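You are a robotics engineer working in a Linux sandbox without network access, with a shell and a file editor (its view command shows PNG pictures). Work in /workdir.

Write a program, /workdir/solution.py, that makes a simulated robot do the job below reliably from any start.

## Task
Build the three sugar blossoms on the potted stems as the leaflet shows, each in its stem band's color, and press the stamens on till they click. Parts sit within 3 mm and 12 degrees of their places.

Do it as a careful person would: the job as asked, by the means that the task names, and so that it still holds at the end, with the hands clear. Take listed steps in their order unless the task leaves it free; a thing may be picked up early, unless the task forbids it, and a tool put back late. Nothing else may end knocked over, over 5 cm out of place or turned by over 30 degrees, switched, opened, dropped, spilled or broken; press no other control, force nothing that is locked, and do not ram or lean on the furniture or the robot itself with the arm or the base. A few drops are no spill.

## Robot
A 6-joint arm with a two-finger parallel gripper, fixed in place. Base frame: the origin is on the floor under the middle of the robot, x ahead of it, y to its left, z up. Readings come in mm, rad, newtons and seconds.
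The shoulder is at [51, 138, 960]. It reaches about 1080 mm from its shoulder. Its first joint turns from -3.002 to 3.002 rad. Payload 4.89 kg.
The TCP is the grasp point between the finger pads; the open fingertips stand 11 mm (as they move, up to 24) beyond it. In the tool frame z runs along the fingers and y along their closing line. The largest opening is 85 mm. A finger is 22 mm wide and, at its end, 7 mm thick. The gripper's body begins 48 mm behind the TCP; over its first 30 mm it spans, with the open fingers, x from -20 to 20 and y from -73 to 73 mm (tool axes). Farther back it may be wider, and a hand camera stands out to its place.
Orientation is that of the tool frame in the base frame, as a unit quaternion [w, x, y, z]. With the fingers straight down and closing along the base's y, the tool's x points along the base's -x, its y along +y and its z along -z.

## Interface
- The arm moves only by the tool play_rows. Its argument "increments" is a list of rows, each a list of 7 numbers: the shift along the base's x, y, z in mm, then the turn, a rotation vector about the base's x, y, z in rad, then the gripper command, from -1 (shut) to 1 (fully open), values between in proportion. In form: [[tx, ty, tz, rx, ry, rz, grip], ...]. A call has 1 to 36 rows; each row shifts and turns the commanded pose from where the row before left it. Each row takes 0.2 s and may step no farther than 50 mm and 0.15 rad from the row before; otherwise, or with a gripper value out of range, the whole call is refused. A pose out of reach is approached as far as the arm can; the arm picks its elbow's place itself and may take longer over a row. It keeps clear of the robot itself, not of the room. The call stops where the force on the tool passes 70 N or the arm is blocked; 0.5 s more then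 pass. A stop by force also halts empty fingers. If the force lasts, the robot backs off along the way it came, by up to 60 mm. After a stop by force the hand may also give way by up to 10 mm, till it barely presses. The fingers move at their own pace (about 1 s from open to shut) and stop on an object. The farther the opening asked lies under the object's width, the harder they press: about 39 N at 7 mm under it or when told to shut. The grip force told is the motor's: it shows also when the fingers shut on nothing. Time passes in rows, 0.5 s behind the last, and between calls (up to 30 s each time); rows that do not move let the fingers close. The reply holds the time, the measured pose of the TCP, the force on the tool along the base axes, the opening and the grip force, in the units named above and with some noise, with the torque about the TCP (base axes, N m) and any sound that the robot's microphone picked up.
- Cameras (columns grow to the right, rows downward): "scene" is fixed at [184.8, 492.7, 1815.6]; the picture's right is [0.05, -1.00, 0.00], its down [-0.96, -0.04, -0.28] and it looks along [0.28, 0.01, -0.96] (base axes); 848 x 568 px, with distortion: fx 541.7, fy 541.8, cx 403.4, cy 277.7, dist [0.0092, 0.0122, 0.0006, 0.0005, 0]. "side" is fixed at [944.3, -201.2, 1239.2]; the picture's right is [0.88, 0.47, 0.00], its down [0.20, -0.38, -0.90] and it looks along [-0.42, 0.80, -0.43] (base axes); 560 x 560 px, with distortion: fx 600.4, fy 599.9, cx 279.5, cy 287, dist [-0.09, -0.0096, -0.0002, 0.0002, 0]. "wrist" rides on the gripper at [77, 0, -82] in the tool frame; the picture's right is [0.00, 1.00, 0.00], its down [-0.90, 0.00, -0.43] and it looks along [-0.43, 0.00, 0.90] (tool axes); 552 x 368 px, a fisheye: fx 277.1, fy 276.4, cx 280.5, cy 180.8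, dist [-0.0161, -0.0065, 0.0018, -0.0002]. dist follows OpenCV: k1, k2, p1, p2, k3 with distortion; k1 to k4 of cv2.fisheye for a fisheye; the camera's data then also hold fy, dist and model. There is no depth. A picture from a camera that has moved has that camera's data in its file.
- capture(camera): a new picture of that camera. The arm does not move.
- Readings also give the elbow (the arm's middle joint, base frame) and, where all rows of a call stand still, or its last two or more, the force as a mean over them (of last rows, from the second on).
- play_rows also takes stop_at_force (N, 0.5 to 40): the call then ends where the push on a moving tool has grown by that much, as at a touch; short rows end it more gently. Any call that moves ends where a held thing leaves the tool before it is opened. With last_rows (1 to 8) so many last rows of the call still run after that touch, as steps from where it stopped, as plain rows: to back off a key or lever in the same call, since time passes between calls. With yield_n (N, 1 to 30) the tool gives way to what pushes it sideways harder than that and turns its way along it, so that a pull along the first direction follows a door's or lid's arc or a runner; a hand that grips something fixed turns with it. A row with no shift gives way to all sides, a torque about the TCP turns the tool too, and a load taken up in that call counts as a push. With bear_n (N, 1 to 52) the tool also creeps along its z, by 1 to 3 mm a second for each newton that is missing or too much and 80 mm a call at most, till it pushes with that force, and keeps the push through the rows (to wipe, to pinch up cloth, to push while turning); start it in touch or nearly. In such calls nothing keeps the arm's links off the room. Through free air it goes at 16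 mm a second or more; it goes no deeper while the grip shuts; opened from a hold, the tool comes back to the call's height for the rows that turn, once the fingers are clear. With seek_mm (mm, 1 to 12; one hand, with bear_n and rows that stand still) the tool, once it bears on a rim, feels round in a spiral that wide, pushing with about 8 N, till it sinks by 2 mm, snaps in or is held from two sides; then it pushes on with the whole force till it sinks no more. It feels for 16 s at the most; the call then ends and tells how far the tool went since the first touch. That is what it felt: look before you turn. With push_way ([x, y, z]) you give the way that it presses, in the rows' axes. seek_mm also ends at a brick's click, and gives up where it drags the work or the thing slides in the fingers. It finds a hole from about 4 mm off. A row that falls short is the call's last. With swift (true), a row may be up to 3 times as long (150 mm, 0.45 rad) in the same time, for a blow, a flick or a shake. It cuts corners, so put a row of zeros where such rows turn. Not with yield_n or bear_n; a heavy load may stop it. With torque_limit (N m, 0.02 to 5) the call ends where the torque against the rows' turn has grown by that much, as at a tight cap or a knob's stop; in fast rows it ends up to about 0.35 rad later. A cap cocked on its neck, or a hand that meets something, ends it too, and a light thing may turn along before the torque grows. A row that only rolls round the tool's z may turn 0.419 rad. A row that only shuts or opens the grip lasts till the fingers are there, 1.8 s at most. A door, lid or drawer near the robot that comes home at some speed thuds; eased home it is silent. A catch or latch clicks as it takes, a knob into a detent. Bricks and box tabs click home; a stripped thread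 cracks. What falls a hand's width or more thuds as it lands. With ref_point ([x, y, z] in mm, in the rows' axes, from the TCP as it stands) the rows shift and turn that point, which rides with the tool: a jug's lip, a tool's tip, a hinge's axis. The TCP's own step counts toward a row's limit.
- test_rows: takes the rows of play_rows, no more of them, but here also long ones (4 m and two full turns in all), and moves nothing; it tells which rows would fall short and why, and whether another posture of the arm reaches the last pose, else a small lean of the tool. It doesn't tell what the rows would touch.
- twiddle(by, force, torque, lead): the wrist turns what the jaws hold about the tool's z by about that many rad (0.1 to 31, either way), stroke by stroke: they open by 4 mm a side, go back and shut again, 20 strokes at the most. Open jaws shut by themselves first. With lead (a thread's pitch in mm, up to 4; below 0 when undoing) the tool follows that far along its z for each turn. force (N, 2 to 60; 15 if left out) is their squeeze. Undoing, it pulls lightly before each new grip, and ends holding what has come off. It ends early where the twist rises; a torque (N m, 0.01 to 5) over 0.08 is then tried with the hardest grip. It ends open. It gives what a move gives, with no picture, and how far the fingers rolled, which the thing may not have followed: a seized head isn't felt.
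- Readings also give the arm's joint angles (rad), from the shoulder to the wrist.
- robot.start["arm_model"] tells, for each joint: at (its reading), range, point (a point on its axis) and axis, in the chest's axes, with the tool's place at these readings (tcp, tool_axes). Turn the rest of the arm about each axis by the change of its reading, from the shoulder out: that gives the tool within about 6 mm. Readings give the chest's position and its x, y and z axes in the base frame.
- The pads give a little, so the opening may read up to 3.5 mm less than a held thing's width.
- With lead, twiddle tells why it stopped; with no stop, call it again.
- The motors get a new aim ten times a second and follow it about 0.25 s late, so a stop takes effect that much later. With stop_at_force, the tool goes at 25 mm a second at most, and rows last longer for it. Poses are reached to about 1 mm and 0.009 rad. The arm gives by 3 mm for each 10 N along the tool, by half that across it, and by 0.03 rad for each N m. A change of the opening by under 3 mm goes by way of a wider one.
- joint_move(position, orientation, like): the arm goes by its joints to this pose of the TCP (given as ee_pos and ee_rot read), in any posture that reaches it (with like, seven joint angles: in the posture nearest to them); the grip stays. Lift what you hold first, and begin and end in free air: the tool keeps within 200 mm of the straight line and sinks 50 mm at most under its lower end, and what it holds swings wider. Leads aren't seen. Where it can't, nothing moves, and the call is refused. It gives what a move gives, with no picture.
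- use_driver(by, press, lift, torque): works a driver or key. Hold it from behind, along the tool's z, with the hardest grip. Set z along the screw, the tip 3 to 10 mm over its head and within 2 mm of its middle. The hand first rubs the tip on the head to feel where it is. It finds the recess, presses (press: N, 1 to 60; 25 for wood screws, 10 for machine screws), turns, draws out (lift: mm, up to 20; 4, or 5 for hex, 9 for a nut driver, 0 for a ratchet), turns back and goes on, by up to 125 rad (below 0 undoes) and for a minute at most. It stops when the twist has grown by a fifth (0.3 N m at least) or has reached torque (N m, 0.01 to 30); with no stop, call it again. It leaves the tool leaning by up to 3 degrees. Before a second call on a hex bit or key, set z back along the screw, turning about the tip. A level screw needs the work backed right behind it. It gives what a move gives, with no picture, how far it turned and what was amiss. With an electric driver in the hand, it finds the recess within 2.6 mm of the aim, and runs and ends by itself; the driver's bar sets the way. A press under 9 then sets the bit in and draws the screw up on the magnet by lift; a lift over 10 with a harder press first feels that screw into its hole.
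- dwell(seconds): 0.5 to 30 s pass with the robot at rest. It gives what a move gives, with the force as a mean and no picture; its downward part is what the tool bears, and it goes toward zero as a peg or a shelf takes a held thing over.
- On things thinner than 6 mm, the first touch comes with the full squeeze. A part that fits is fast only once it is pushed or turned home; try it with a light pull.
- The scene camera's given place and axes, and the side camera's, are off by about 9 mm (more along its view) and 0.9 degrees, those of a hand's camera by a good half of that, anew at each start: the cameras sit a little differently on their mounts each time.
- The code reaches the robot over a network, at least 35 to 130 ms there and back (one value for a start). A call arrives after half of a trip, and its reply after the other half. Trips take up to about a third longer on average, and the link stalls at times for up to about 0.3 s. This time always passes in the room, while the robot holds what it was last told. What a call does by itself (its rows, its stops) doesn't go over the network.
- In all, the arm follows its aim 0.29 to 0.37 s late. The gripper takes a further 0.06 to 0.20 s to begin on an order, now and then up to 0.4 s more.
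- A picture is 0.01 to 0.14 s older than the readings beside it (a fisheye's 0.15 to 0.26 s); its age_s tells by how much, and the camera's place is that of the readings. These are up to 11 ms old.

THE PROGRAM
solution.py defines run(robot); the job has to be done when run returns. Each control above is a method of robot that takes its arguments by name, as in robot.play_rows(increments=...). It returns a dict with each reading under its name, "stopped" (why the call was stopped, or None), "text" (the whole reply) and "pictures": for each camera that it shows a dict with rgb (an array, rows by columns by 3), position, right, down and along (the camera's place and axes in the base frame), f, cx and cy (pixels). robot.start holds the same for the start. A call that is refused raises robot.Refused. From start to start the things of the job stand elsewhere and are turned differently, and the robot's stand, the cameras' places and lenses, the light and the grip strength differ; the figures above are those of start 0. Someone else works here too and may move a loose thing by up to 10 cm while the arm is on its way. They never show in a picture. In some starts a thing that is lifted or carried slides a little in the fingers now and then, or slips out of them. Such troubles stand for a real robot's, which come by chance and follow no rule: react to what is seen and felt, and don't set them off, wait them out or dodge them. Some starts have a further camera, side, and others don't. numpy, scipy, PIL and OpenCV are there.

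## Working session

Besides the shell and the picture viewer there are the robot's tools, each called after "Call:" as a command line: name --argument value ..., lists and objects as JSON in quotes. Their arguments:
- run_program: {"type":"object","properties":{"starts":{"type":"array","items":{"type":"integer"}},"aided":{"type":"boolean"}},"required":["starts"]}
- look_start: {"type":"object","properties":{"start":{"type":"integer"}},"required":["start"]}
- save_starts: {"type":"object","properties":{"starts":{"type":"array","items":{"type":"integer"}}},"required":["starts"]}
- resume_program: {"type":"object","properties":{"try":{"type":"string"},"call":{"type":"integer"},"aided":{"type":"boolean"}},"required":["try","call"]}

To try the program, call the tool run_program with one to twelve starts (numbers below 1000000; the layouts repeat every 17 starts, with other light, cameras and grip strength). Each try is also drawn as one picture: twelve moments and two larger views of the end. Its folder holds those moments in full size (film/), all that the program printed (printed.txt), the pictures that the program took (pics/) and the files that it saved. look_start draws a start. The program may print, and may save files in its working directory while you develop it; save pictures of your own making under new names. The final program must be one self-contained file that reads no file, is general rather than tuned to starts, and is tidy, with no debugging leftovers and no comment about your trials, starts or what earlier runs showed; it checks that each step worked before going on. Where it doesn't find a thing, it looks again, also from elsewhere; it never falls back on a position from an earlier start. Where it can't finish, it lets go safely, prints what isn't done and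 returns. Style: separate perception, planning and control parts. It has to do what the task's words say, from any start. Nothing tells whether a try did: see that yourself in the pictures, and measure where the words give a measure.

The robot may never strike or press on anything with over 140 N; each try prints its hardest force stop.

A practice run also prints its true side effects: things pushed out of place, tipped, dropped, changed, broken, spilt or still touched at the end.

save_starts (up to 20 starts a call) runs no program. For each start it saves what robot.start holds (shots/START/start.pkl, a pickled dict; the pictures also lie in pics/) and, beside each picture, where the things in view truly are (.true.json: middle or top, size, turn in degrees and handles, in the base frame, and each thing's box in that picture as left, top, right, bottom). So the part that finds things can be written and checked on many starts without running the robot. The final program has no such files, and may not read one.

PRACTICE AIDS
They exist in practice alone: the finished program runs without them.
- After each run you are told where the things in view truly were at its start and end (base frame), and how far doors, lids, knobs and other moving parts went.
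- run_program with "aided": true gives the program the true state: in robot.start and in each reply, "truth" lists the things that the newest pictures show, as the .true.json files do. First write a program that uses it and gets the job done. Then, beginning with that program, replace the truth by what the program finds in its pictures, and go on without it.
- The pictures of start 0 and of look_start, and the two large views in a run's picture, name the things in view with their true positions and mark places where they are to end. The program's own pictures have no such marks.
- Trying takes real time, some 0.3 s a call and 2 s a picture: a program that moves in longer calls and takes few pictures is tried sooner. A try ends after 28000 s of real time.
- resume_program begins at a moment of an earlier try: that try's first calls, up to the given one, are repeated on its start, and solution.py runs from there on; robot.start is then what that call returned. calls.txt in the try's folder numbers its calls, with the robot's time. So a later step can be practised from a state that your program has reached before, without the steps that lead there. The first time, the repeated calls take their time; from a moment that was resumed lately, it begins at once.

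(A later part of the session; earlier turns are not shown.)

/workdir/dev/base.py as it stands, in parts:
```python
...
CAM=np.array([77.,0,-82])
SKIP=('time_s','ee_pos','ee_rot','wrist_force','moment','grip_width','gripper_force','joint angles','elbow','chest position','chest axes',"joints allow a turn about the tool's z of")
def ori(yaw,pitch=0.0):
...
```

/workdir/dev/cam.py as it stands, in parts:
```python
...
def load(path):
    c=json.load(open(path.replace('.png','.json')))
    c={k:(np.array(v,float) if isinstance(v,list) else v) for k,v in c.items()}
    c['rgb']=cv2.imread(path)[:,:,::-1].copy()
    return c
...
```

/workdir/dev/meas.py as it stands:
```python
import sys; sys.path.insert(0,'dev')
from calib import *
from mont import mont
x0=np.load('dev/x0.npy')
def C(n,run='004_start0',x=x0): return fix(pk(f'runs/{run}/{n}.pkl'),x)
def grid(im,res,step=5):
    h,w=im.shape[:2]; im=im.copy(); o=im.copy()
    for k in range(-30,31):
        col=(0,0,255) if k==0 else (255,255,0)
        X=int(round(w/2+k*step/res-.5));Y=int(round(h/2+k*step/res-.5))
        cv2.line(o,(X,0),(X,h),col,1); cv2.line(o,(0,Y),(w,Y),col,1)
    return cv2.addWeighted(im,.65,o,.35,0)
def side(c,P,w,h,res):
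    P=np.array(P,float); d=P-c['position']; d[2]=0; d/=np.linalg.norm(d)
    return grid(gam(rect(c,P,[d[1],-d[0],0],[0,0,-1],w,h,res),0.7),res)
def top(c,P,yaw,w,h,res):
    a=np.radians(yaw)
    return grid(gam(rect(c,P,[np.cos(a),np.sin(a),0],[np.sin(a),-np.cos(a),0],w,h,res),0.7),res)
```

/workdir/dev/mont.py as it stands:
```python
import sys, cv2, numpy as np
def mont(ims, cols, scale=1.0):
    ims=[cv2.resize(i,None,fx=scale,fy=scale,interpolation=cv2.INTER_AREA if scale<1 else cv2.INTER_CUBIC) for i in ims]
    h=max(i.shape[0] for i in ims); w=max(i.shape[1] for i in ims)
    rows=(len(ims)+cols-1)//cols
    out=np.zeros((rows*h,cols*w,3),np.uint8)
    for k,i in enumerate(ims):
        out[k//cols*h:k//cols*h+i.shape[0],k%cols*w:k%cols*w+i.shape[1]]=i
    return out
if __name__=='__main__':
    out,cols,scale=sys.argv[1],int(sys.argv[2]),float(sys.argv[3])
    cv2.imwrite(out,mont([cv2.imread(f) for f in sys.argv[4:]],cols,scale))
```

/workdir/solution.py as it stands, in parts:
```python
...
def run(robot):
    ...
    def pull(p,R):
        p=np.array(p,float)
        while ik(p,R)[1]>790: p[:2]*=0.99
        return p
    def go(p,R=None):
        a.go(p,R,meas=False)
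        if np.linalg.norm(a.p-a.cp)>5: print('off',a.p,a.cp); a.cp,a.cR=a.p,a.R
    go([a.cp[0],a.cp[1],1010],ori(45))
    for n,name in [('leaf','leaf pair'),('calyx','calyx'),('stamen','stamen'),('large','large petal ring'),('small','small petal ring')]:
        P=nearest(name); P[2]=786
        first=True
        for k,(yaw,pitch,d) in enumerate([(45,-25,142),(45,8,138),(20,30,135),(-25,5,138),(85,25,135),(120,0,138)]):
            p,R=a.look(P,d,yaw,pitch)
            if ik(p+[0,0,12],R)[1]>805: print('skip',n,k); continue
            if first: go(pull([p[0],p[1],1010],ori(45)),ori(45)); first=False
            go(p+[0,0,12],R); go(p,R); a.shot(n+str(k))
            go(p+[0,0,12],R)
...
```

View /tmp/a.png

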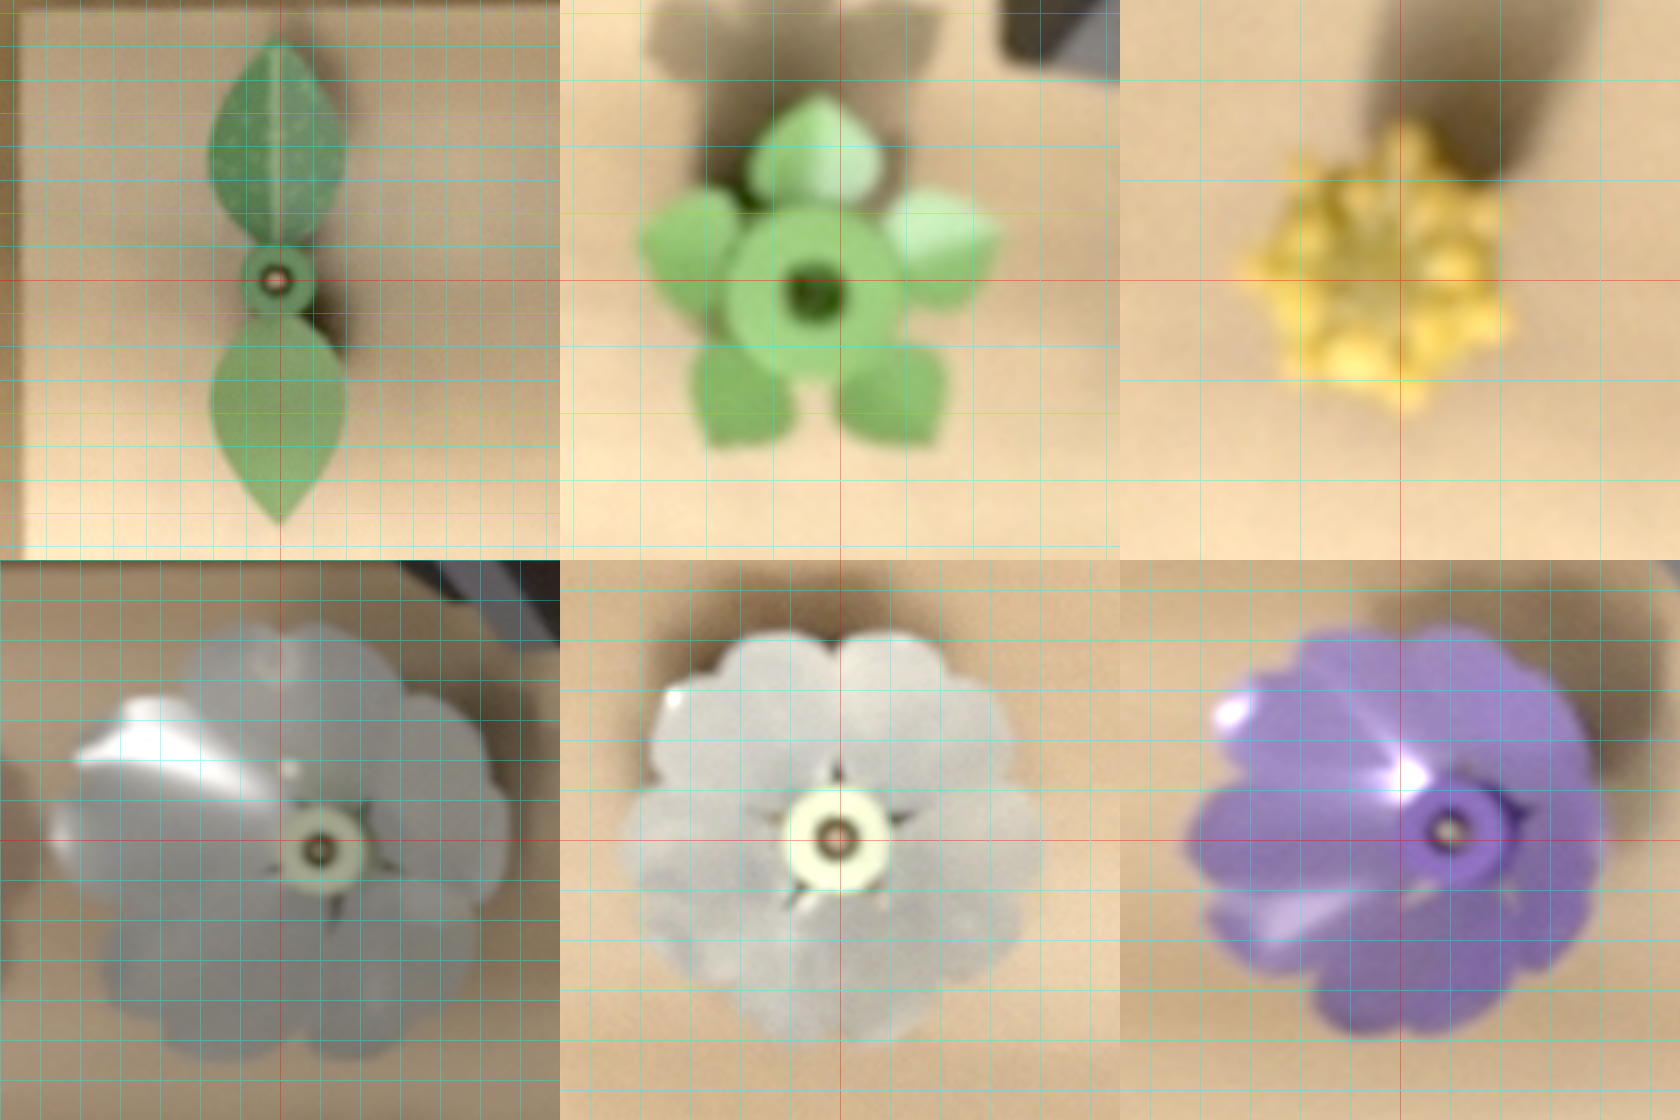

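View /tmp/b.png

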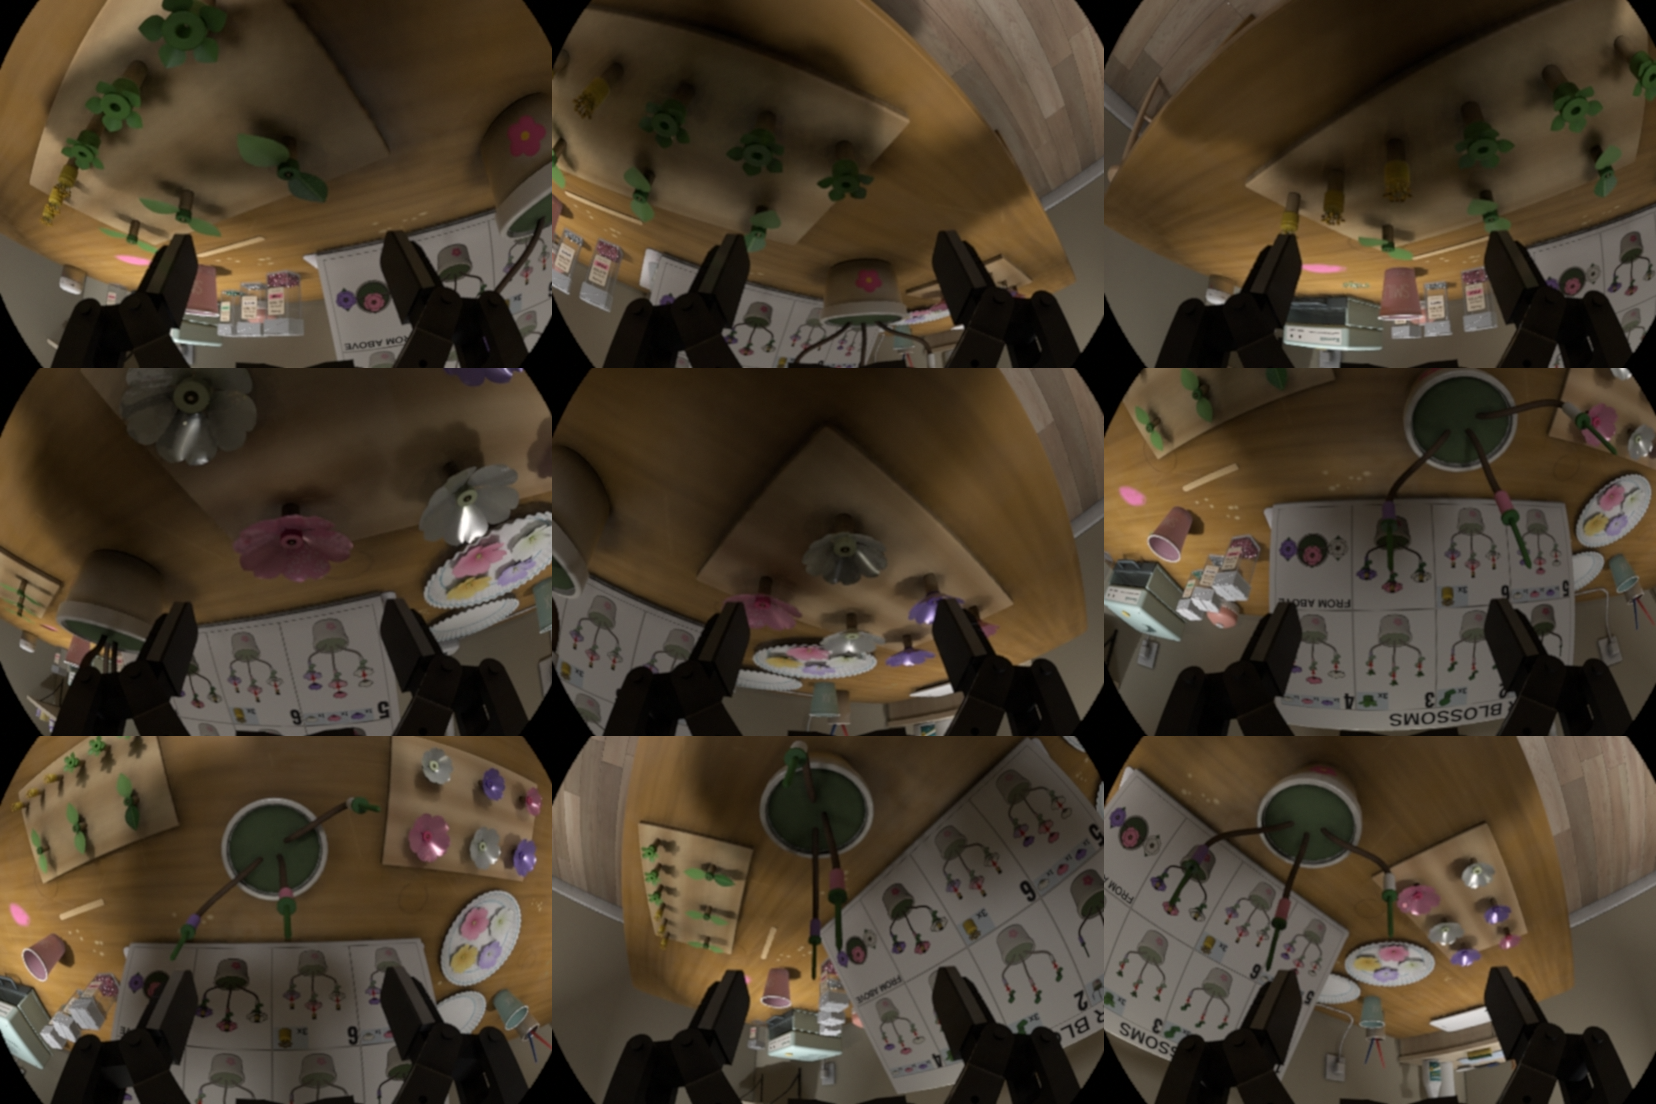

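```bash
cd /workdir; cat > /tmp/c.py <<'E'
import sys,glob,json; sys.path.insert(0,'dev')
from meas import *
f=glob.glob('shots/0/pics/*scene*.true.json')[0]; T=json.load(open(f)); print(T[1] if isinstance(T,list) else T)
def ch(p): 
    p=np.log(np.array(p,float)+2); return np.array([p[...,0]-p[...,1],p[...,2]-p[...,1]])
for s in range(17):
  for cam in ('scene','wrist'):
    f=glob.glob(f'shots/{s}/pics/*{cam}*.true.json')
    im=cv2.imread(f[0].replace('.true.json','.png'))[:,:,::-1]
    T=json.load(open(f[0])); out={}
    for t in T:
        k=[k for k in t if 'box' in k or 'pixel' in k][0]; l,u,r,b=t[k]
        P=im[int(u):int(b)+1,int(l):int(r)+1].reshape(-1,3)
        if len(P)<20: continue
        c=ch(P)
        if t['name'] in('leaf pair','calyx'): sel=np.argsort(c[0])[:len(P)//6]; n='green'
        elif t['name']=='stamen': sel=np.argsort(c[1])[:len(P)//6]; n='yel'
        elif 'large' in t['name']: sel=np.argsort(-c[1])[len(P)//10:len(P)//2]; n='L'
        else: continue
        out.setdefault(n,[]).append(np.median(c[:,sel],1))
    c=ch(im.reshape(-1,3)); w=(c[1]<-0.5)&(c[0]>0.1)
    print(s,cam[0],'wood',np.median(c[:,w],1).round(2),*[f"{n} {np.median(v,0).round(2)}" if n!='L' else 'L '+' '.join(str(x.round(2)) for x in v) for n,v in out.items()])
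E
python /tmp/c.py
```

```text
{'time_s': 0.0, 'things': [{'name': 'potted stems', 'centre': [557.0, 562.0, 851.0], 'size': [164.0, 100.0, 202.0], 'yaw': -114.0, 'tilt': 0, 'foot_top_z': [750.0, 951.0], 'box': [332, 201, 413, 268]}, {'name': 'leaf pair', 'centre': [684.0, 427.0, 778.0], 'size': [21.0, 74.0, 6.0], 'yaw': -41.0, 'tilt': 0, 'foot_top_z': [775.0, 781.0], 'box': [431, 177, 458, 200]}, {'name': 'calyx', 'centre': [613.0, 379.0, 781.0], 'size': [28.0, 26.0, 12.0], 'yaw': -41.0, 'tilt': 0, 'foot_top_z': [775.0, 787.0], 'box': [461, 215, 475, 227]}, {'name': 'large petal ring', 'centre': [321.0, 802.0, 782.0], 'size': [58.0, 55.0, 14.0], 'yaw': -44.0, 'tilt': 0, 'foot_top_z': [775.0, 789.0], 'box': [226, 341, 257, 371]}, {'name': 'small petal ring', 'centre': [327.0, 678.0, 782.0], 'size': [43.0, 41.0, 14.0], 'yaw': -44.0, 'tilt': 0, 'foot_top_z': [775.0, 789.0], 'box': [295, 343, 318, 366]}, {'name': 'leaf pair', 'centre': [753.0, 369.0, 778.0], 'size': [21.0, 74.0, 6.0], 'yaw': -41.0, 'tilt': 0, 'foot_top_z': [775.0, 781.0], 'box': [460, 150, 486, 171]}, {'name': 'calyx', 'centre': [648.0, 350.0, 781.0], 'size': [28.0, 26.0, 12.0], 'yaw': -41.0, 'tilt': 0, 'foot_top_z': [775.0, 787.0], 'box': [476, 200, 489, 212]}, {'name': 'large petal ring', 'centre': [386.0, 740.0, 782.0], 'size': [58.0, 55.0, 14.0], 'yaw': -44.0, 'tilt': 0, 'foot_top_z': [775.0, 789.0], 'box': [263, 309, 293, 338]}, {'name': 'small petal ring', 'centre': [197.0, 802.0, 782.0], 'size': [43.0, 41.0, 14.0], 'yaw': -44.0, 'tilt': 0, 'foot_top_z': [775.0, 789.0], 'box': [220, 411, 243, 435]}, {'name': 'leaf pair', 'centre': [821.0, 310.0, 778.0], 'size': [21.0, 74.0, 6.0], 'yaw': -41.0, 'tilt': 0, 'foot_top_z': [775.0, 781.0], 'box': [487, 122, 513, 144]}, {'name': 'calyx', 'centre': [682.0, 321.0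, 781.0], 'size': [28.0, 26.0, 12.0], 'yaw': -41.0, 'tilt': 0, 'foot_top_z': [775.0, 787.0], 'box': [490, 186, 504, 197]}, {'name': 'large petal ring', 'centre': [256.0, 864.0, 782.0], 'size': [58.0, 55.0, 14.0], 'yaw': -44.0, 'tilt': 0, 'foot_top_z': [775.0, 789.0], 'box': [188, 374, 219, 405]}, {'name': 'small petal ring', 'centre': [262.0, 740.0, 782.0], 'size': [43.0, 41.0, 14.0], 'yaw': -44.0, 'tilt': 0, 'foot_top_z': [775.0, 789.0], 'box': [258, 377, 281, 399]}, {'name': 'stamen', 'centre': [715.0, 290.0, 784.0], 'size': [13.0, 13.0, 18.0], 'yaw': 139.0, 'tilt': 0, 'foot_top_z': [775.0, 793.0], 'box': [506, 173, 514, 182]}, {'name': 'stamen', 'centre': [749.0, 261.0, 784.0], 'size': [13.0, 13.0, 18.0], 'yaw': 139.0, 'tilt': 0, 'foot_top_z': [775.0, 793.0], 'box': [520, 159, 528, 168]}, {'name': 'stamen', 'centre': [783.0, 232.0, 784.0], 'size': [13.0, 13.0, 18.0], 'yaw': 139.0, 'tilt': 0, 'foot_top_z': [775.0, 793.0], 'box': [534, 144, 542, 154]}]}Traceback (most recent call last):
  File "/tmp/c.py", line 12, in <module>
    k=[k for k in t if 'box' in k or 'pixel' in k][0]; l,u,r,b=t[k]
      ~~~~~~~~~~~~~~~~~~~~~~~~~~~~~~~~~~~~~~~~~~~~^^^
IndexError: list index out of range
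```

```bash
cd /workdir; sed -i 's/^f=glob.glob(.shots\/0.*$//; s/T=json.load(open(f\[0\])); out/T=json.load(open(f[0]))["things"]; out/' /tmp/c.py; python /tmp/c.py
```

```text
0 s wood [ 0.23 -0.58] green [-0.41 -0.68] L [-0.03 -0.08] [0.43 0.12] [0.14 0.42] yel [ 0.23 -1.31]Traceback (most recent call last):
  File "/tmp/c.py", line 12, in <module>
    k=[k for k in t if 'box' in k or 'pixel' in k][0]; l,u,r,b=t[k]
      ~~~~~~~~~~~~~~~~~~~~~~~~~~~~~~~~~~~~~~~~~~~~^^^
IndexError: list index out of range
```

```bash
cd /workdir; sed -i "s/^        k=\[k for k in t.*$/        if not t.get('box'): continue\n        l,u,r,b=t['box']/" /tmp/c.py; python /tmp/c.py
```

```text
0 s wood [ 0.23 -0.58] green [-0.41 -0.68] L [-0.03 -0.08] [0.43 0.12] [0.14 0.42] yel [ 0.23 -1.31]
0 w wood [ 0.21 -0.6 ] green [-0.42 -0.67] yel [ 0.16 -1.18]
1 s wood [ 0.3  -0.57] green [-0.31 -0.69] L [ 0.05 -0.15] [0.5  0.07] [0.23 0.36] yel [ 0.3  -1.43]
1 w wood [ 0.32 -0.63] green [-0.32 -0.75] L [ 0.06 -0.15] [0.51 0.07] [0.24 0.34] yel [ 0.26 -0.98]
2 s wood [ 0.3  -0.61] green [-0.34 -0.73] L [ 0.04 -0.12] [0.49 0.1 ] [0.21 0.38] yel [ 0.24 -1.09]
2 w wood [ 0.35 -0.72] green [-0.21 -0.81] L [ 0.08 -0.18] [ 0.35 -0.24] [0.25 0.33] yel [ 0.3  -1.16]
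3 s wood [ 0.26 -0.61] green [-0.39 -0.75] L [ 0.   -0.11] [0.46 0.1 ] [0.18 0.41] yel [ 0.21 -1.22]
3 w wood [ 0.29 -0.66] green [-0.25 -0.76] L [ 0.02 -0.13] [0.48 0.06] [0.19 0.37] yel [ 0.24 -0.97]
4 s wood [ 0.23 -0.56] green [-0.42 -0.63] L [-0.03 -0.04] [0.42 0.17] [0.14 0.46] yel [ 0.15 -0.96]
4 w wood [ 0.3  -0.62] green [-0.32 -0.66] yel [ 0.19 -0.88]
5 s wood [ 0.35 -0.66] green [-0.27 -0.75] L [ 0.1  -0.15] [0.55 0.06] [0.28 0.35] yel [ 0.27 -1.09]
5 w wood [ 0.33 -0.7 ] green [-0.27 -0.77] L [ 0.06 -0.16] [0.5  0.07] [0.24 0.27] yel [ 0.22 -0.95]
6 s wood [ 0.22 -0.54] green [-0.41 -0.62] L [-0.04 -0.01] [0.42 0.2 ] [0.11 0.5 ] yel [ 0.18 -1.03]
6 w wood [ 0.26 -0.6 ] green [-0.35 -0.75] L [ 0.18 -0.31] [0.42 0.09] yel [ 0.25 -1.18]
7 s wood [ 0.32 -0.68] green [-0.31 -0.78] L [ 0.06 -0.19] [0.5  0.02] [0.23 0.32] yel [ 0.28 -1.36]
7 w wood [ 0.3 -0.7] green [-0.35 -0.76] L [ 0.05 -0.2 ] [0.46 0.03] [ 0.21 -0.02] yel [ 0.24 -1.28]
8 s wood [ 0.26 -0.58] green [-0.34 -0.68] L [ 0.01 -0.14] [0.47 0.09] [0.18 0.39] yel [ 0.23 -1.03]
8 w wood [ 0.31 -0.61] green [-0.18 -0.71] L [ 0.07 -0.15] [0.53 0.07] [0.24 0.37]
9 s wood [ 0.35 -0.68] green [-0.27 -0.83] L [ 0.1  -0.19] [0.55 0.04] [0.28 0.31] yel [ 0.3  -1.12]
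9 w wood [ 0.31 -0.68] green [-0.34 -0.78] L [ 0.07 -0.2 ] [0.48 0.07] [0.23 0.21] yel [ 0.23 -1.1 ]
10 s wood [ 0.27 -0.63] green [-0.32 -0.71] L [ 0.05 -0.19] [0.47 0.05] [0.2  0.35] yel [ 0.21 -0.99]
10 w wood [ 0.27 -0.63] green [-0.28 -0.72] L [ 0.02 -0.15] [0.46 0.08] [0.18 0.37]
11 s wood [ 0.29 -0.58] green [-0.33 -0.67] L [ 0.03 -0.09] [0.49 0.12] [0.21 0.41] yel [ 0.22 -0.93]
11 w wood [ 0.31 -0.65] green [-0.32 -0.74] yel [ 0.23 -1.03]
12 s wood [ 0.26 -0.57] green [-0.28 -0.62] L [ 0.01 -0.1 ] [0.46 0.11] [0.17 0.41] yel [ 0.21 -0.96]
12 w wood [ 0.29 -0.67] green [-0.34 -0.75] L [ 0.03 -0.15] [0.46 0.08] [0.2  0.17] yel [ 0.21 -1.03]
13 s wood [ 0.29 -0.58] green [-0.34 -0.71] L [ 0.04 -0.12] [0.49 0.08] [0.22 0.38] yel [ 0.23 -1.05]
13 w wood [ 0.29 -0.67] green [-0.24 -0.71] L [ 0.03 -0.12] [0.42 0.05] [0.21 0.37] yel [ 0.21 -0.98]
14 s wood [ 0.28 -0.67] green [-0.3  -0.84] L [ 0.04 -0.19] [0.5  0.03] [0.2  0.31] yel [ 0.24 -1.21]
14 w wood [ 0.26 -0.68] green [-0.34 -0.76] L [ 0.44 -0.05] yel [ 0.18 -1.08]
15 s wood [ 0.29 -0.58] green [-0.32 -0.64] L [ 0.03 -0.1 ] [0.48 0.11] [0.2  0.42] yel [ 0.24 -0.98]
15 w wood [ 0.3 -0.6] green [-0.29 -0.78] L [ 0.11 -0.18] [0.48 0.1 ] [0.2  0.39]
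16 s wood [ 0.31 -0.57] green [-0.29 -0.64] L [ 0.06 -0.11] [0.52 0.07] [0.23 0.41] yel [ 0.28 -1.14]
16 w wood [ 0.28 -0.58] green [-0.34 -0.68] L [ 0.02 -0.08] [0.48 0.1 ] [0.19 0.4 ]
```

```bash
mkdir -p /workdir/src; cd /workdir; cat > src/00_head.py <<'E'
"""Builds three sugar blossoms on the stems of a pot.

Lengths are in mm, forces in N and angles in degrees unless a name says otherwise.
Poses are 4 x 4 matrices in the robot's base frame.
"""
import itertools
import re
from collections import namedtuple

import cv2
import numpy as np
from scipy.optimize import least_squares
from scipy.spatial.transform import Rotation

# ======================================================================================
# Geometry
# ======================================================================================

UP = np.array([0.0, 0.0, 1.0])


def make_pose(position=(0, 0, 0), axes=np.eye(3)):
    pose = np.eye(4)
    pose[:3, :3], pose[:3, 3] = axes, position
    return pose


def turn(order, angles):
    return Rotation.from_euler(order, angles, degrees=True).as_matrix()


def upright(position, yaw=0.0):
    return make_pose(position, turn("z", yaw))


def shifted(pose, shift):
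    return make_pose(pose[:3, 3] + shift, pose[:3, :3])


def twisted(pose, twist):
    """The pose after a shift (mm) and a turn (rad) about its own origin, in outer axes."""
    return make_pose(pose[:3, 3] + twist[:3], Rotation.from_rotvec(twist[3:]).as_matrix() @ pose[:3, :3])


def twist_between(start, end):
    return np.r_[end[:3, 3] - start[:3, 3], Rotation.from_matrix(end[:3, :3] @ start[:3, :3].T).as_rotvec()]


def inverse(pose):
    return make_pose(-pose[:3, :3].T @ pose[:3, 3], pose[:3, :3].T)


def carry(pose, points):
    return np.asarray(points, float) @ pose[:3, :3].T + pose[:3, 3]


def unit(vectors):
    return vectors / np.maximum(np.linalg.norm(vectors, axis=-1, keepdims=True), 1e-9)


def wrap(angle, period=360.0):
    return (angle + period / 2) % period - period / 2


def bearing(vector):
    return np.degrees(np.arctan2(vector[1], vector[0]))


def heading(angle):
    return turn("z", angle)[:, 0]


def yaw_of(pose):
    return bearing(pose[:3, 0])


def tilt_of(pose):
    return np.degrees(np.arccos(np.clip(pose[2, 2], -1, 1)))


def circle(radius, height, count):
    angles = 2 * np.pi * (np.arange(count) + 0.5) / count
    return np.c_[radius * np.cos(angles), radius * np.sin(angles), np.full(count, float(height))]

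E
cat > src/10_shape.py <<'E'

# ======================================================================================
# Models of the things
# ======================================================================================

class Shape:
    """A rigid thing as a camera sees it: sharp edges, round sides, coloured spots and faces."""

    def __init__(self):
        self.edges = np.zeros((0, 3, 3))    # point, step along the edge, way into the surface
        self.sides = np.zeros((0, 3, 3))    # point on the axis, step along it, (radius, 0, 0)
        self.spots = np.zeros((0, 3))
        self.faces = np.zeros((0, 3, 3))
        self.edge_colours, self.side_colours, self.spot_colours = [], [], []

    def add_edge(self, points, inward, colour):
        edges = np.stack([points, np.gradient(points, axis=0), unit(inward)], axis=1)
        self.edges = np.r_[self.edges, edges]
        self.edge_colours += [colour] * len(points)
        return self

    def add_rim(self, radius, height, colour, hole=False):
        points = circle(radius, height, int(np.clip(4 * radius, 10, 90)))
        return self.add_edge(points, points * [1, 1, 0] * (1 if hole else -1), colour)

    def add_strip(self, left, right):
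        self.faces = np.r_[self.faces, np.stack([left[:-1], left[1:], right[1:]], axis=1),
                           np.stack([left[:-1], right[:-1], right[1:]], axis=1)]
        return self

    def add_spots(self, points, colour):
        self.spots = np.r_[self.spots, points]
        self.spot_colours += [colour] * len(points)
        return self

    def add_tube(self, low, high, radius, colour, top_radius=None):
        """A closed cylinder or cone round the z axis."""
        top_radius = radius if top_radius is None else top_radius
        count = int(np.clip((high - low) / 1.2, 2, 30))
        share = (np.arange(count) + 0.5) / count
        sides = np.zeros((count, 3, 3))
        sides[:, 0, 2], sides[:, 1, 2] = low + share * (high - low), (high - low) / count
        sides[:, 2, 0] = radius + share * (top_radius - radius)
        self.sides = np.r_[self.sides, sides]
        self.side_colours += [colour] * count
        corners = 10 if radius < 20 else 24
        rings = [circle(r, z, corners)[np.arange(corners + 1) % corners]
                 for r, z in ((0, low), (radius, low), (top_radius, high), (0, high))]
        for lower, upper in zip(rings, rings[1:]):
            self.add_strip(lower, upper)
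        return self

    def add_box(self, low, high):
        loop = np.array([[low[0], low[1]], [high[0], low[1]], [high[0], high[1]], [low[0], high[1]], [low[0], low[1]]])
        bottom, top = np.c_[loop, np.full(5, low[2])], np.c_[loop, np.full(5, high[2])]
        return self.add_strip(bottom, top).add_strip(top[:2], top[3:1:-1]).add_strip(bottom[:2], bottom[3:1:-1])

    def add(self, other, pose=np.eye(4)):
        axes = pose[:3, :3].T
        edges, sides = other.edges @ axes, other.sides.copy()
        edges[:, 0] += pose[:3, 3]
        sides[:, 0], sides[:, 1] = carry(pose, sides[:, 0]), sides[:, 1] @ axes
        self.edges, self.sides = np.r_[self.edges, edges], np.r_[self.sides, sides]
        self.faces = np.r_[self.faces, carry(pose, other.faces)]
        self.spots = np.r_[self.spots, carry(pose, other.spots)]
        self.edge_colours += other.edge_colours
        self.side_colours += other.side_colours
        self.spot_colours += other.spot_colours
        return self

    def outline(self, eye):
        """Edges and silhouettes for a camera at eye (the shape's frame), with their colours."""
        centre, step, radius = self.sides[:, 0], self.sides[:, 1], self.sides[:, 2, :1]
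        across = unit(np.cross(step, centre - eye))
        flanks = [np.stack([centre + way * radius * across, step, -way * across], axis=1) for way in (1, -1)]
        return np.concatenate([self.edges] + flanks), np.array(self.edge_colours + 2 * self.side_colours)


def resample(points, spacing):
    lengths = np.r_[0, np.cumsum(np.linalg.norm(np.diff(points, axis=0), axis=1))]
    stations = (np.arange(spacing) + 0.5) / spacing * lengths[-1]
    return np.stack([np.interp(stations, lengths, column) for column in points.T], axis=1)


def blade_ring(half_outline, count, root, colour, samples, first=0.0):
    """count leaves round the z axis; half_outline is the right half of the one that points along y."""
    right = np.array(half_outline, float)
    blade = Shape()
    for half in (right, right * [-1, 1, 1]):
        points = resample(half, samples)
        blade.add_edge(points, (points * [0, 1, 1] + root) / 2 - points, colour)
        blade.add_strip(half, np.broadcast_to(root, half.shape))
        blade.add_spots(0.72 * resample(half, 3) + 0.28 * np.array(root), colour)
    shape = Shape()
    for index in range(count):
        shape.add(blade, upright((0, 0, 0), first + 360 / count * index))
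    return shape


def hub(radius, height, colour):
    shape = Shape().add_tube(0, height, radius, colour).add_rim(radius, height, colour).add_rim(radius, 0, colour)
    return shape.add_rim(BORE, height, colour, hole=True).add_spots(circle(0.72 * radius, height, 4), colour)

E
cat > src/20_view.py <<'E'

# ======================================================================================
# Perception
# ======================================================================================

# Colour classes: log(red / green) and log(blue / green), and their spreads.
CHROMA = {
    "green": ((-0.36, -0.72), (0.19, 0.30)),
    "soil": ((-0.25, -0.52), (0.15, 0.20)),
    "yellow": ((0.16, -1.50), (0.14, 0.42)),
    "white": ((0.02, -0.12), (0.11, 0.14)),
    "pale": ((-0.02, -0.30), (0.11, 0.20)),
    "pink": ((0.52, 0.10), (0.22, 0.16)),
    "purple": ((0.21, 0.42), (0.14, 0.22)),
    "desk": ((0.33, -0.80), (0.15, 0.22)),
}
PETAL_COLOURS = ("purple", "pink", "white")


def sample(image, pixels):
    pixels = pixels.astype(np.float32)
    return cv2.remap(image, pixels[..., 0], pixels[..., 1], cv2.INTER_LINEAR)


class View:
    """One picture, with the camera's pose and the hand that may be in the way."""

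    def __init__(self, picture, tool=None, opening=0.0):
        self.picture, self.tool, self.opening = picture, tool, opening
        self.rgb = picture["rgb"].astype(np.float32)
        self.fisheye = picture.get("model") == "fisheye"
        self.focal = np.array([picture["f"], picture.get("fy", picture["f"])])
        self.centre = np.array([picture["cx"], picture["cy"]])
        self.dist = np.array(picture.get("dist", np.zeros(5)), float)
        axes = np.array([picture["right"], picture["down"], picture["along"]], float).T
        self.given_pose = make_pose(picture["position"], Rotation.from_matrix(axes).as_matrix())
        self.pose = self.given_pose
        self.cast = np.zeros(2)
        self.cache = {}

    @property
    def eye(self):
        return self.pose[:3, 3]

    def project(self, points):
        local = (points - self.eye) @ self.pose[:3, :3]
        flat, depth, k = local[..., :2], local[..., 2:], self.dist
        off_axis = np.maximum(np.linalg.norm(flat, axis=-1, keepdims=True), 1e-9)
        angle = np.arctan2(off_axis, depth)
        if self.fisheye:
            image = flat / off_axis * angle * np.polyval(np.r_[k[3::-1], 1], angle ** 2)
        else:
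            image = flat / np.maximum(depth, 1e-3)
            r2, mixed = np.sum(image ** 2, axis=-1, keepdims=True), np.prod(image, axis=-1, keepdims=True)
            image = (image * np.polyval([k[4], k[1], k[0], 1], r2) + 2 * mixed * k[2:4]
                     + (r2 + 2 * image ** 2) * k[3:1:-1])
        return np.where(angle < (1.02 if self.fisheye else 0.95), self.centre + self.focal * image, -100.0)

    def local_rays(self, pixels):
        matrix = np.array([[self.focal[0], 0, self.centre[0]], [0, self.focal[1], self.centre[1]], [0, 0, 1]])
        undistort = cv2.fisheye.undistortPoints if self.fisheye else cv2.undistortPoints
        flat = undistort(np.array(pixels, float).reshape(-1, 1, 2), matrix, self.dist).reshape(-1, 2)
        return unit(np.c_[flat, np.ones(len(flat))])

    def point_at(self, pixels, height):
        rays = self.local_rays(pixels) @ self.pose[:3, :3].T
        return self.eye + rays * (height - self.eye[2]) / np.minimum(rays[:, 2:], -1e-3)

    def shows(self, pixels, margin=3):
        rows, columns = self.rgb.shape[:2]
        return np.all((pixels > margin) & (pixels < (columns - margin, rows - margin)), axis=-1)

    def cached(self, key, make):
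        if key not in self.cache:
            self.cache[key] = make()
        return self.cache[key]

    def chroma(self):
        def make():
            tone = np.log(cv2.GaussianBlur(self.rgb, (0, 0), 0.8) + 2)
            return tone[..., ::2] - tone[..., 1:2] - self.cast.astype(np.float32)
        return self.cached("chroma", make)

    def likeness(self, colour):
        """How well each pixel fits a colour class, from 0 to 1."""
        def make():
            if colour == "petal":
                return np.max([self.likeness(name) for name in PETAL_COLOURS], axis=0)
            mean, spread = np.array(CHROMA[colour], np.float32)
            distance = np.sum(((self.chroma() - mean) / spread) ** 2, axis=-1)
            lit = np.clip(self.rgb.max(axis=-1) / 8 - 1, 0, 1)
            return lit / (1 + (distance / 2) ** 2)
        return self.cached(colour, make)

    def gradients(self):
        """Relative changes of brightness and hue per pixel, along the columns and along the rows."""
        def make():
            sharp = cv2.GaussianBlur(self.rgb, (0, 0), 0.7)
            level = cv2.GaussianBlur(self.rgb, (0, 0), 2.5) + 10
            mix = np.array([[0.33, 0.34, 0.33], [1.3, -1.3, 0.0], [-0.5, -0.5, 1.0]], np.float32)
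            return [(cv2.Sobel(sharp, cv2.CV_32F, dx, 1 - dx) / (8 * level)) @ mix.T for dx in (1, 0)]
        return self.cached("gradients", make)


def unobstructed(eye, points, faces, slack=1.0):
    """Which points the eye sees past the triangles."""
    if not len(faces) or not len(points):
        return np.ones(len(points), bool)
    rays, corners = points - eye, faces - eye
    walls = [rays @ np.cross(corners[:, i], corners[:, (i + 1) % 3]).T for i in range(3)]
    volume = np.sum(np.cross(corners[:, 0], corners[:, 1]) * corners[:, 2], axis=1)
    through = np.all([wall * volume > 0 for wall in walls], axis=0)
    share = np.abs(volume) / np.maximum(np.abs(sum(walls)), 1e-9)
    limit = 1 - slack / np.linalg.norm(rays, axis=1, keepdims=True)
    return ~np.any(through & (share < limit), axis=1)


Probes = namedtuple("Probes", "points slopes weights offsets strengths pixels normals")
Fit = namedtuple("Fit", "pose score seen spread")
Freedom = namedtuple("Freedom", "twists search doubt")


def probe_edges(view, shape, pose, obstacles, reach):
    """Looks across each visible piece of the outline for the picture's edges, up to reach pixels off."""
    pieces, colours = shape.outline(carry(inverse(pose), view.eye))
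    points, steps, inward = carry(pose, pieces[:, 0]), pieces[:, 1] @ pose[:3, :3].T, pieces[:, 2] @ pose[:3, :3].T
    pixels = view.project(points)
    keep = view.shows(pixels, 4)
    keep[keep] = unobstructed(view.eye, points[keep], carry(pose, shape.faces))
    keep[keep] = unobstructed(view.eye, points[keep], obstacles)
    points, steps, inward, pixels, colours = points[keep], steps[keep], inward[keep], pixels[keep], colours[keep]
    if not len(points):
        return None
    jacobian = np.stack([view.project(points + 0.01 * axis) - pixels for axis in np.eye(3)], axis=-1) / 0.01
    along = np.einsum("nij,nj->ni", jacobian, steps)
    tangents = unit(along)
    normals = tangents[:, ::-1] * [1, -1]
    depth = np.einsum("ni,nij,nj->n", normals, jacobian, inward)
    normals *= np.where(depth > 0, -1, 1)[:, None]
    weights = np.minimum(np.linalg.norm(along, axis=1) / 2.5, 1)

    grid = np.arange(-reach - 2, reach + 2.1, 0.5)
    lines = pixels[:, None] + grid[:, None] * normals[:, None]
    gx, gy = (sum(sample(image, lines + side * tangents[:, None]) for side in (-0.8, 0.8)) / 2
              for image in view.gradients())
    across = np.linalg.norm(gx * normals[:, :1, None] + gy * normals[:, 1:, None], axis=-1)
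    askew = np.linalg.norm(gx * tangents[:, :1, None] + gy * tangents[:, 1:, None], axis=-1)
    hue = np.zeros_like(across)
    for colour in set(colours):
        hue[colours == colour] = sample(view.likeness(colour), lines[colours == colour])

    before, here, after = across[:, 3:-5], across[:, 4:-4], across[:, 5:-3]
    peak = (here > before) & (here >= after)
    offsets = grid[4:-4] + 0.25 * (before - after) / np.minimum(before - 2 * here + after, -1e-9) * peak
    strengths = (peak * here ** 2 / (here ** 2 + 0.05 ** 2 + 2 * askew[:, 4:-4] ** 2)
                 * (0.12 + 0.88 * hue[:, 1:-7]) * (1 - 0.5 * hue[:, 8:]))
    best = np.argsort(-strengths, axis=1)[:, :5]
    return Probes(points, np.einsum("ni,nij->nj", normals, jacobian), weights, np.take_along_axis(offsets, best, 1),
                  np.take_along_axis(strengths, best, 1), pixels, normals)


def edge_match(probes, moves, width):
    """For outline pieces moved by so many pixels: how well each meets an edge, and where that edge lies."""
    votes = probes.strengths * np.exp(-0.5 * ((probes.offsets - moves[:, None]) / width) ** 2)
    best = np.argmax(votes, axis=1)[:, None]
    return np.take_along_axis(votes, best, 1)[:, 0], np.take_along_axis(probes.offsets, best, 1)[:, 0]


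def search_edges(probes, jacobian, search, cost):
    """The move, on a grid within +-search, that lays the most outline on edges."""
    pace = np.percentile(np.abs(jacobian), 90, axis=0) * search
    step = max(0.7, (np.prod(2 * pace[pace > 0.5] + 1) / 12000) ** (1 / max(np.sum(pace > 0.5), 1)))
    axes = [np.linspace(-s, s, 2 * int(p / step + 0.5) + 1) if p > step / 2 else [0.0] for s, p in zip(search, pace)]
    moves = np.stack(np.meshgrid(*axes), axis=-1).reshape(-1, len(search))
    limit = int(np.abs(probes.offsets).max()) + 4
    grid = np.arange(-limit, limit + 0.1, 0.5)
    table = np.stack([edge_match(probes, np.full(len(jacobian), at), 0.5 + 0.6 * step)[0] for at in grid], axis=1)
    table = (table * probes.weights[:, None]).astype(np.float32)
    index = np.clip((moves @ jacobian.T).astype(np.float32) * 2 + (2 * limit + 0.5), 0, len(grid) - 1).astype(np.int32)
    return moves[np.argmax(table[np.arange(len(table)), index].sum(axis=1) - cost(moves))]


def fit_edges(shape, pose, sights, freedom):
    """Moves a shape so that its outline lies on the edges seen in sights: pairs of a view and its obstacles.

    freedom holds the twists that the shape may make (rows; outer axes), how far to search along each
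    and how far the first pose is in doubt along each.
    """
    twists, search, doubt = (np.array(item, float) for item in freedom)
    total, size = np.zeros(len(twists)), np.linalg.norm(shape.edges[:, 0], axis=1).max()
    travel = np.linalg.norm(search * (np.linalg.norm(twists[:, :3], axis=1) + size * np.linalg.norm(twists[:, 3:], axis=1)))
    for wide in (True, False, False):
        found = [probe_edges(view, shape, pose, obstacles,
                             int(np.clip(view.focal[0] * travel / np.linalg.norm(pose[:3, 3] - view.eye), 4, 24))
                             if wide else 3) for view, obstacles in sights]
        if not any(found):
            return Fit(pose, 0.0, 0.0, doubt)
        probes = Probes(*(np.concatenate(field) for field in zip(*filter(None, found))))
        jacobian = np.c_[probes.slopes, np.cross(probes.points - pose[:3, 3], probes.slopes)] @ twists.T
        move = np.zeros(len(twists))
        if wide:
            move = search_edges(probes, jacobian, search, lambda moves: 0.3 * np.sum((moves / doubt) ** 2, axis=1))
        for width in (1.4, 1.0, 1.0) if wide else (1.0, 0.7, 0.7, 0.7):
            votes, offsets = edge_match(probes, jacobian @ move, width)
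            weighted = jacobian.T * (probes.weights * votes) / 0.5 ** 2
            information = weighted @ jacobian + np.diag(doubt ** -2)
            move = np.linalg.solve(information, weighted @ offsets - total / doubt ** 2)
        pose, total = twisted(pose, move @ twists), total + move
    seen = probes.weights.sum()
    return Fit(pose, probes.weights @ votes / max(seen, 8), seen, np.sqrt(np.diag(np.linalg.inv(information))))

E
cat > src/15_things.py <<'E'

BORE = 2.5
LEAF = [(1.5, 5.3, 2.5), (5.5, 8, 3), (8.8, 12, 4), (10.4, 18, 5), (9.0, 24, 5.3), (5.6, 30, 5.5), (2.5, 34, 5.7), (0, 37, 6)]
SEPAL = [(3, 6.5, 8.5), (4.3, 7.5, 9.3), (5, 9.5, 10.3), (4, 11.5, 11), (2.3, 13, 11.5), (0, 14.6, 12)]
LARGE_PETAL = [(r * np.sin(np.radians(a)), r * np.cos(np.radians(a)), 13) for a, r in zip(range(36, -1, -4), [25, 26, 27, 27.6, 28, 28.3, 28.4, 28.3, 27.8, 27])]
SMALL_PETAL = [(x * 0.745, y * 0.745, z) for x, y, z in LARGE_PETAL]
STAMEN = dict(radius=6.0, cap=11.0)


def part_shape(kind, colour):
    if kind == "leaf pair":
        return hub(5.6, 6, colour).add(blade_ring(LEAF, 2, (0, 12, 2.5), colour, 24))
    if kind == "calyx":
        return hub(6.8, 10, colour).add(blade_ring(SEPAL, 5, (0, 8, 8.5), colour, 8))
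    if kind == "stamen":
        shape = Shape().add_tube(0, 11, 6.0, colour).add_rim(6.0, 0, colour).add_rim(6.0, 11, colour)
        return shape.add_spots(circle(3.5, 11, 6), colour)
    outline, first = (LARGE_PETAL, 0) if kind == "large ring" else (SMALL_PETAL, 180)
    centre = hub(5.5, 6, "pale" if colour == "white" else colour)
    return centre.add(blade_ring(outline, 5, (0, 0, 1.0), colour, 12, first))


def finger_reach(opening):
    """How far the fingertips stand beyond the TCP."""
    return np.sqrt(57.0 ** 2 - (opening / 2 - 5.5) ** 2) - 33.0


def hand_shape(opening):
    """The fingers and the palm, in the tool's frame."""
    inner, tip = opening / 2, finger_reach(opening)
    side = Shape().add_box((-11.5, inner, tip - 38), (11.5, inner + 8, tip))
    side.add_box((-14, inner + 1, tip - 60), (14, inner + 16, tip - 19))
    side.add_box((-20, min(inner, 12), -80), (20, inner + 32, tip - 40))
    return Shape().add(side).add(side, upright((0, 0, 0), 180))
E
cat > dev/lib.py <<'E'
import glob,pickle,sys,time,json
sys.path.insert(0,'/workdir/dev')
for _f in sorted(glob.glob('/workdir/src/*.py')): exec(compile(open(_f).read(),_f,'exec'))
from mont import mont
np.set_printoptions(precision=2,suppress=True,linewidth=200)
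_t=np.radians(25.485)
NOM=make_pose((76.9,0.06,-81.6),np.array([[0,1,0],[-np.cos(_t),0,-np.sin(_t)],[-np.sin(_t),0,np.cos(_t)]]).T)
def V(path,x=None):
    p=pickle.load(open(path,'rb')); v=View(p,None,p.get('width',85)); v.tool=v.given_pose@inverse(NOM)
    if x is not None: v.pose=v.given_pose@make_pose(x[:3],Rotation.from_rotvec(x[3:]).as_matrix())
    return v
def sight(v,extra=()):
    return v,np.concatenate([carry(v.tool,hand_shape(v.opening).faces)]+list(extra))
def draw(v,items,centre=None,half=60,zoom=4,obst=None):
    c=v.project(np.array(centre if centre is not None else items[0][1][:3,3]+[0,0,5.]))
    x0,y0=np.round(c-half).astype(int)
    im=cv2.copyMakeBorder(v.rgb,300,300,300,300,cv2.BORDER_CONSTANT)[max(y0+300,0):y0+300+2*half,max(x0+300,0):x0+300+2*half]
    if im.shape[:2]!=(2*half,2*half): return np.zeros((2*half*zoom,2*half*zoom,3),np.uint8)
    im=(np.clip(im/max(np.percentile(im,99),20),0,1)**0.7*255).astype(np.uint8)[:,:,::-1]
    im=cv2.resize(im,None,fx=zoom,fy=zoom,interpolation=cv2.INTER_CUBIC)
    for sh,pose in items:
        pr=probe_edges(v,sh,pose,sight(v)[1] if obst is None else obst,3)
        if pr is None: continue
        votes,off=edge_match(pr,np.zeros(len(pr.points)),0.7)
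        for p,w in zip(pr.pixels,votes):
            q=((p-[x0,y0]+.5)*zoom-.5)*16
            cv2.circle(im,(int(q[0]),int(q[1])),16,(0,int(255*min(1,w*2.5)),255),-1,cv2.LINE_AA,4)
    return im
E
cat > /tmp/t.py <<'E'
exec(open('dev/lib.py').read())
x=np.load('dev/x4.npy'); R='runs/009_start4/'
I=np.eye(6); ims=[]
for n,kind,col,P,yaw in [('leaf','leaf pair','green',[543,435,775],-34),('calyx','calyx','green',[479,378,775],-34),('stamen','stamen','yellow',[590,302,775],-34),('large','large ring','pink',[339,710,775],-48),('small','small ring','white',[276,652,775],-48)]:
    vs=[V(R+n+'%d.pkl'%k,x) for k in range(6)]
    sh=part_shape(kind,col); t=time.time()
    f=fit_edges(sh,upright(P,yaw),[sight(v) for v in vs],Freedom(I[[0,1,5]],[3,3,.1],[3,3,.2]))
    print(n,f.pose[:3,3],yaw_of(f.pose),f.score,f.seen,f.spread,time.time()-t)
    ims+=[draw(v,[(sh,f.pose)],half={'leaf':80,'large':80,'small':53}.get(n,40),zoom={'leaf':2,'large':2,'small':3}.get(n,4)) for v in vs[:5]]
cv2.imwrite('/tmp/a.png',mont(ims,5))
E
python /tmp/t.py
```

```text
leaf [542.49 435.12 775.  ] -33.60552246344499 0.36841216554529305 814.752384926379 [0.02 0.03 0.  ] 0.27372312545776367
calyx [477.27 378.03 775.  ] -33.34121652243346 0.2580478657709929 748.0198484514851 [0.03 0.03 0.  ] 0.18057942390441895
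stamen [589.37 303.04 775.  ] -27.00291225212583 0.20617213117257288 248.58290501282121 [0.05 0.06 0.12] 0.16492390632629395
large [337.75 709.18 775.  ] -48.16379525880084 0.29232497840183064 902.9639330364569 [0.02 0.02 0.  ] 0.20102477073669434
small [275.67 652.83 775.  ] -47.32585765492048 0.3314541219711392 796.9523221052698 [0.02 0.02 0.  ] 0.267009973526001
```

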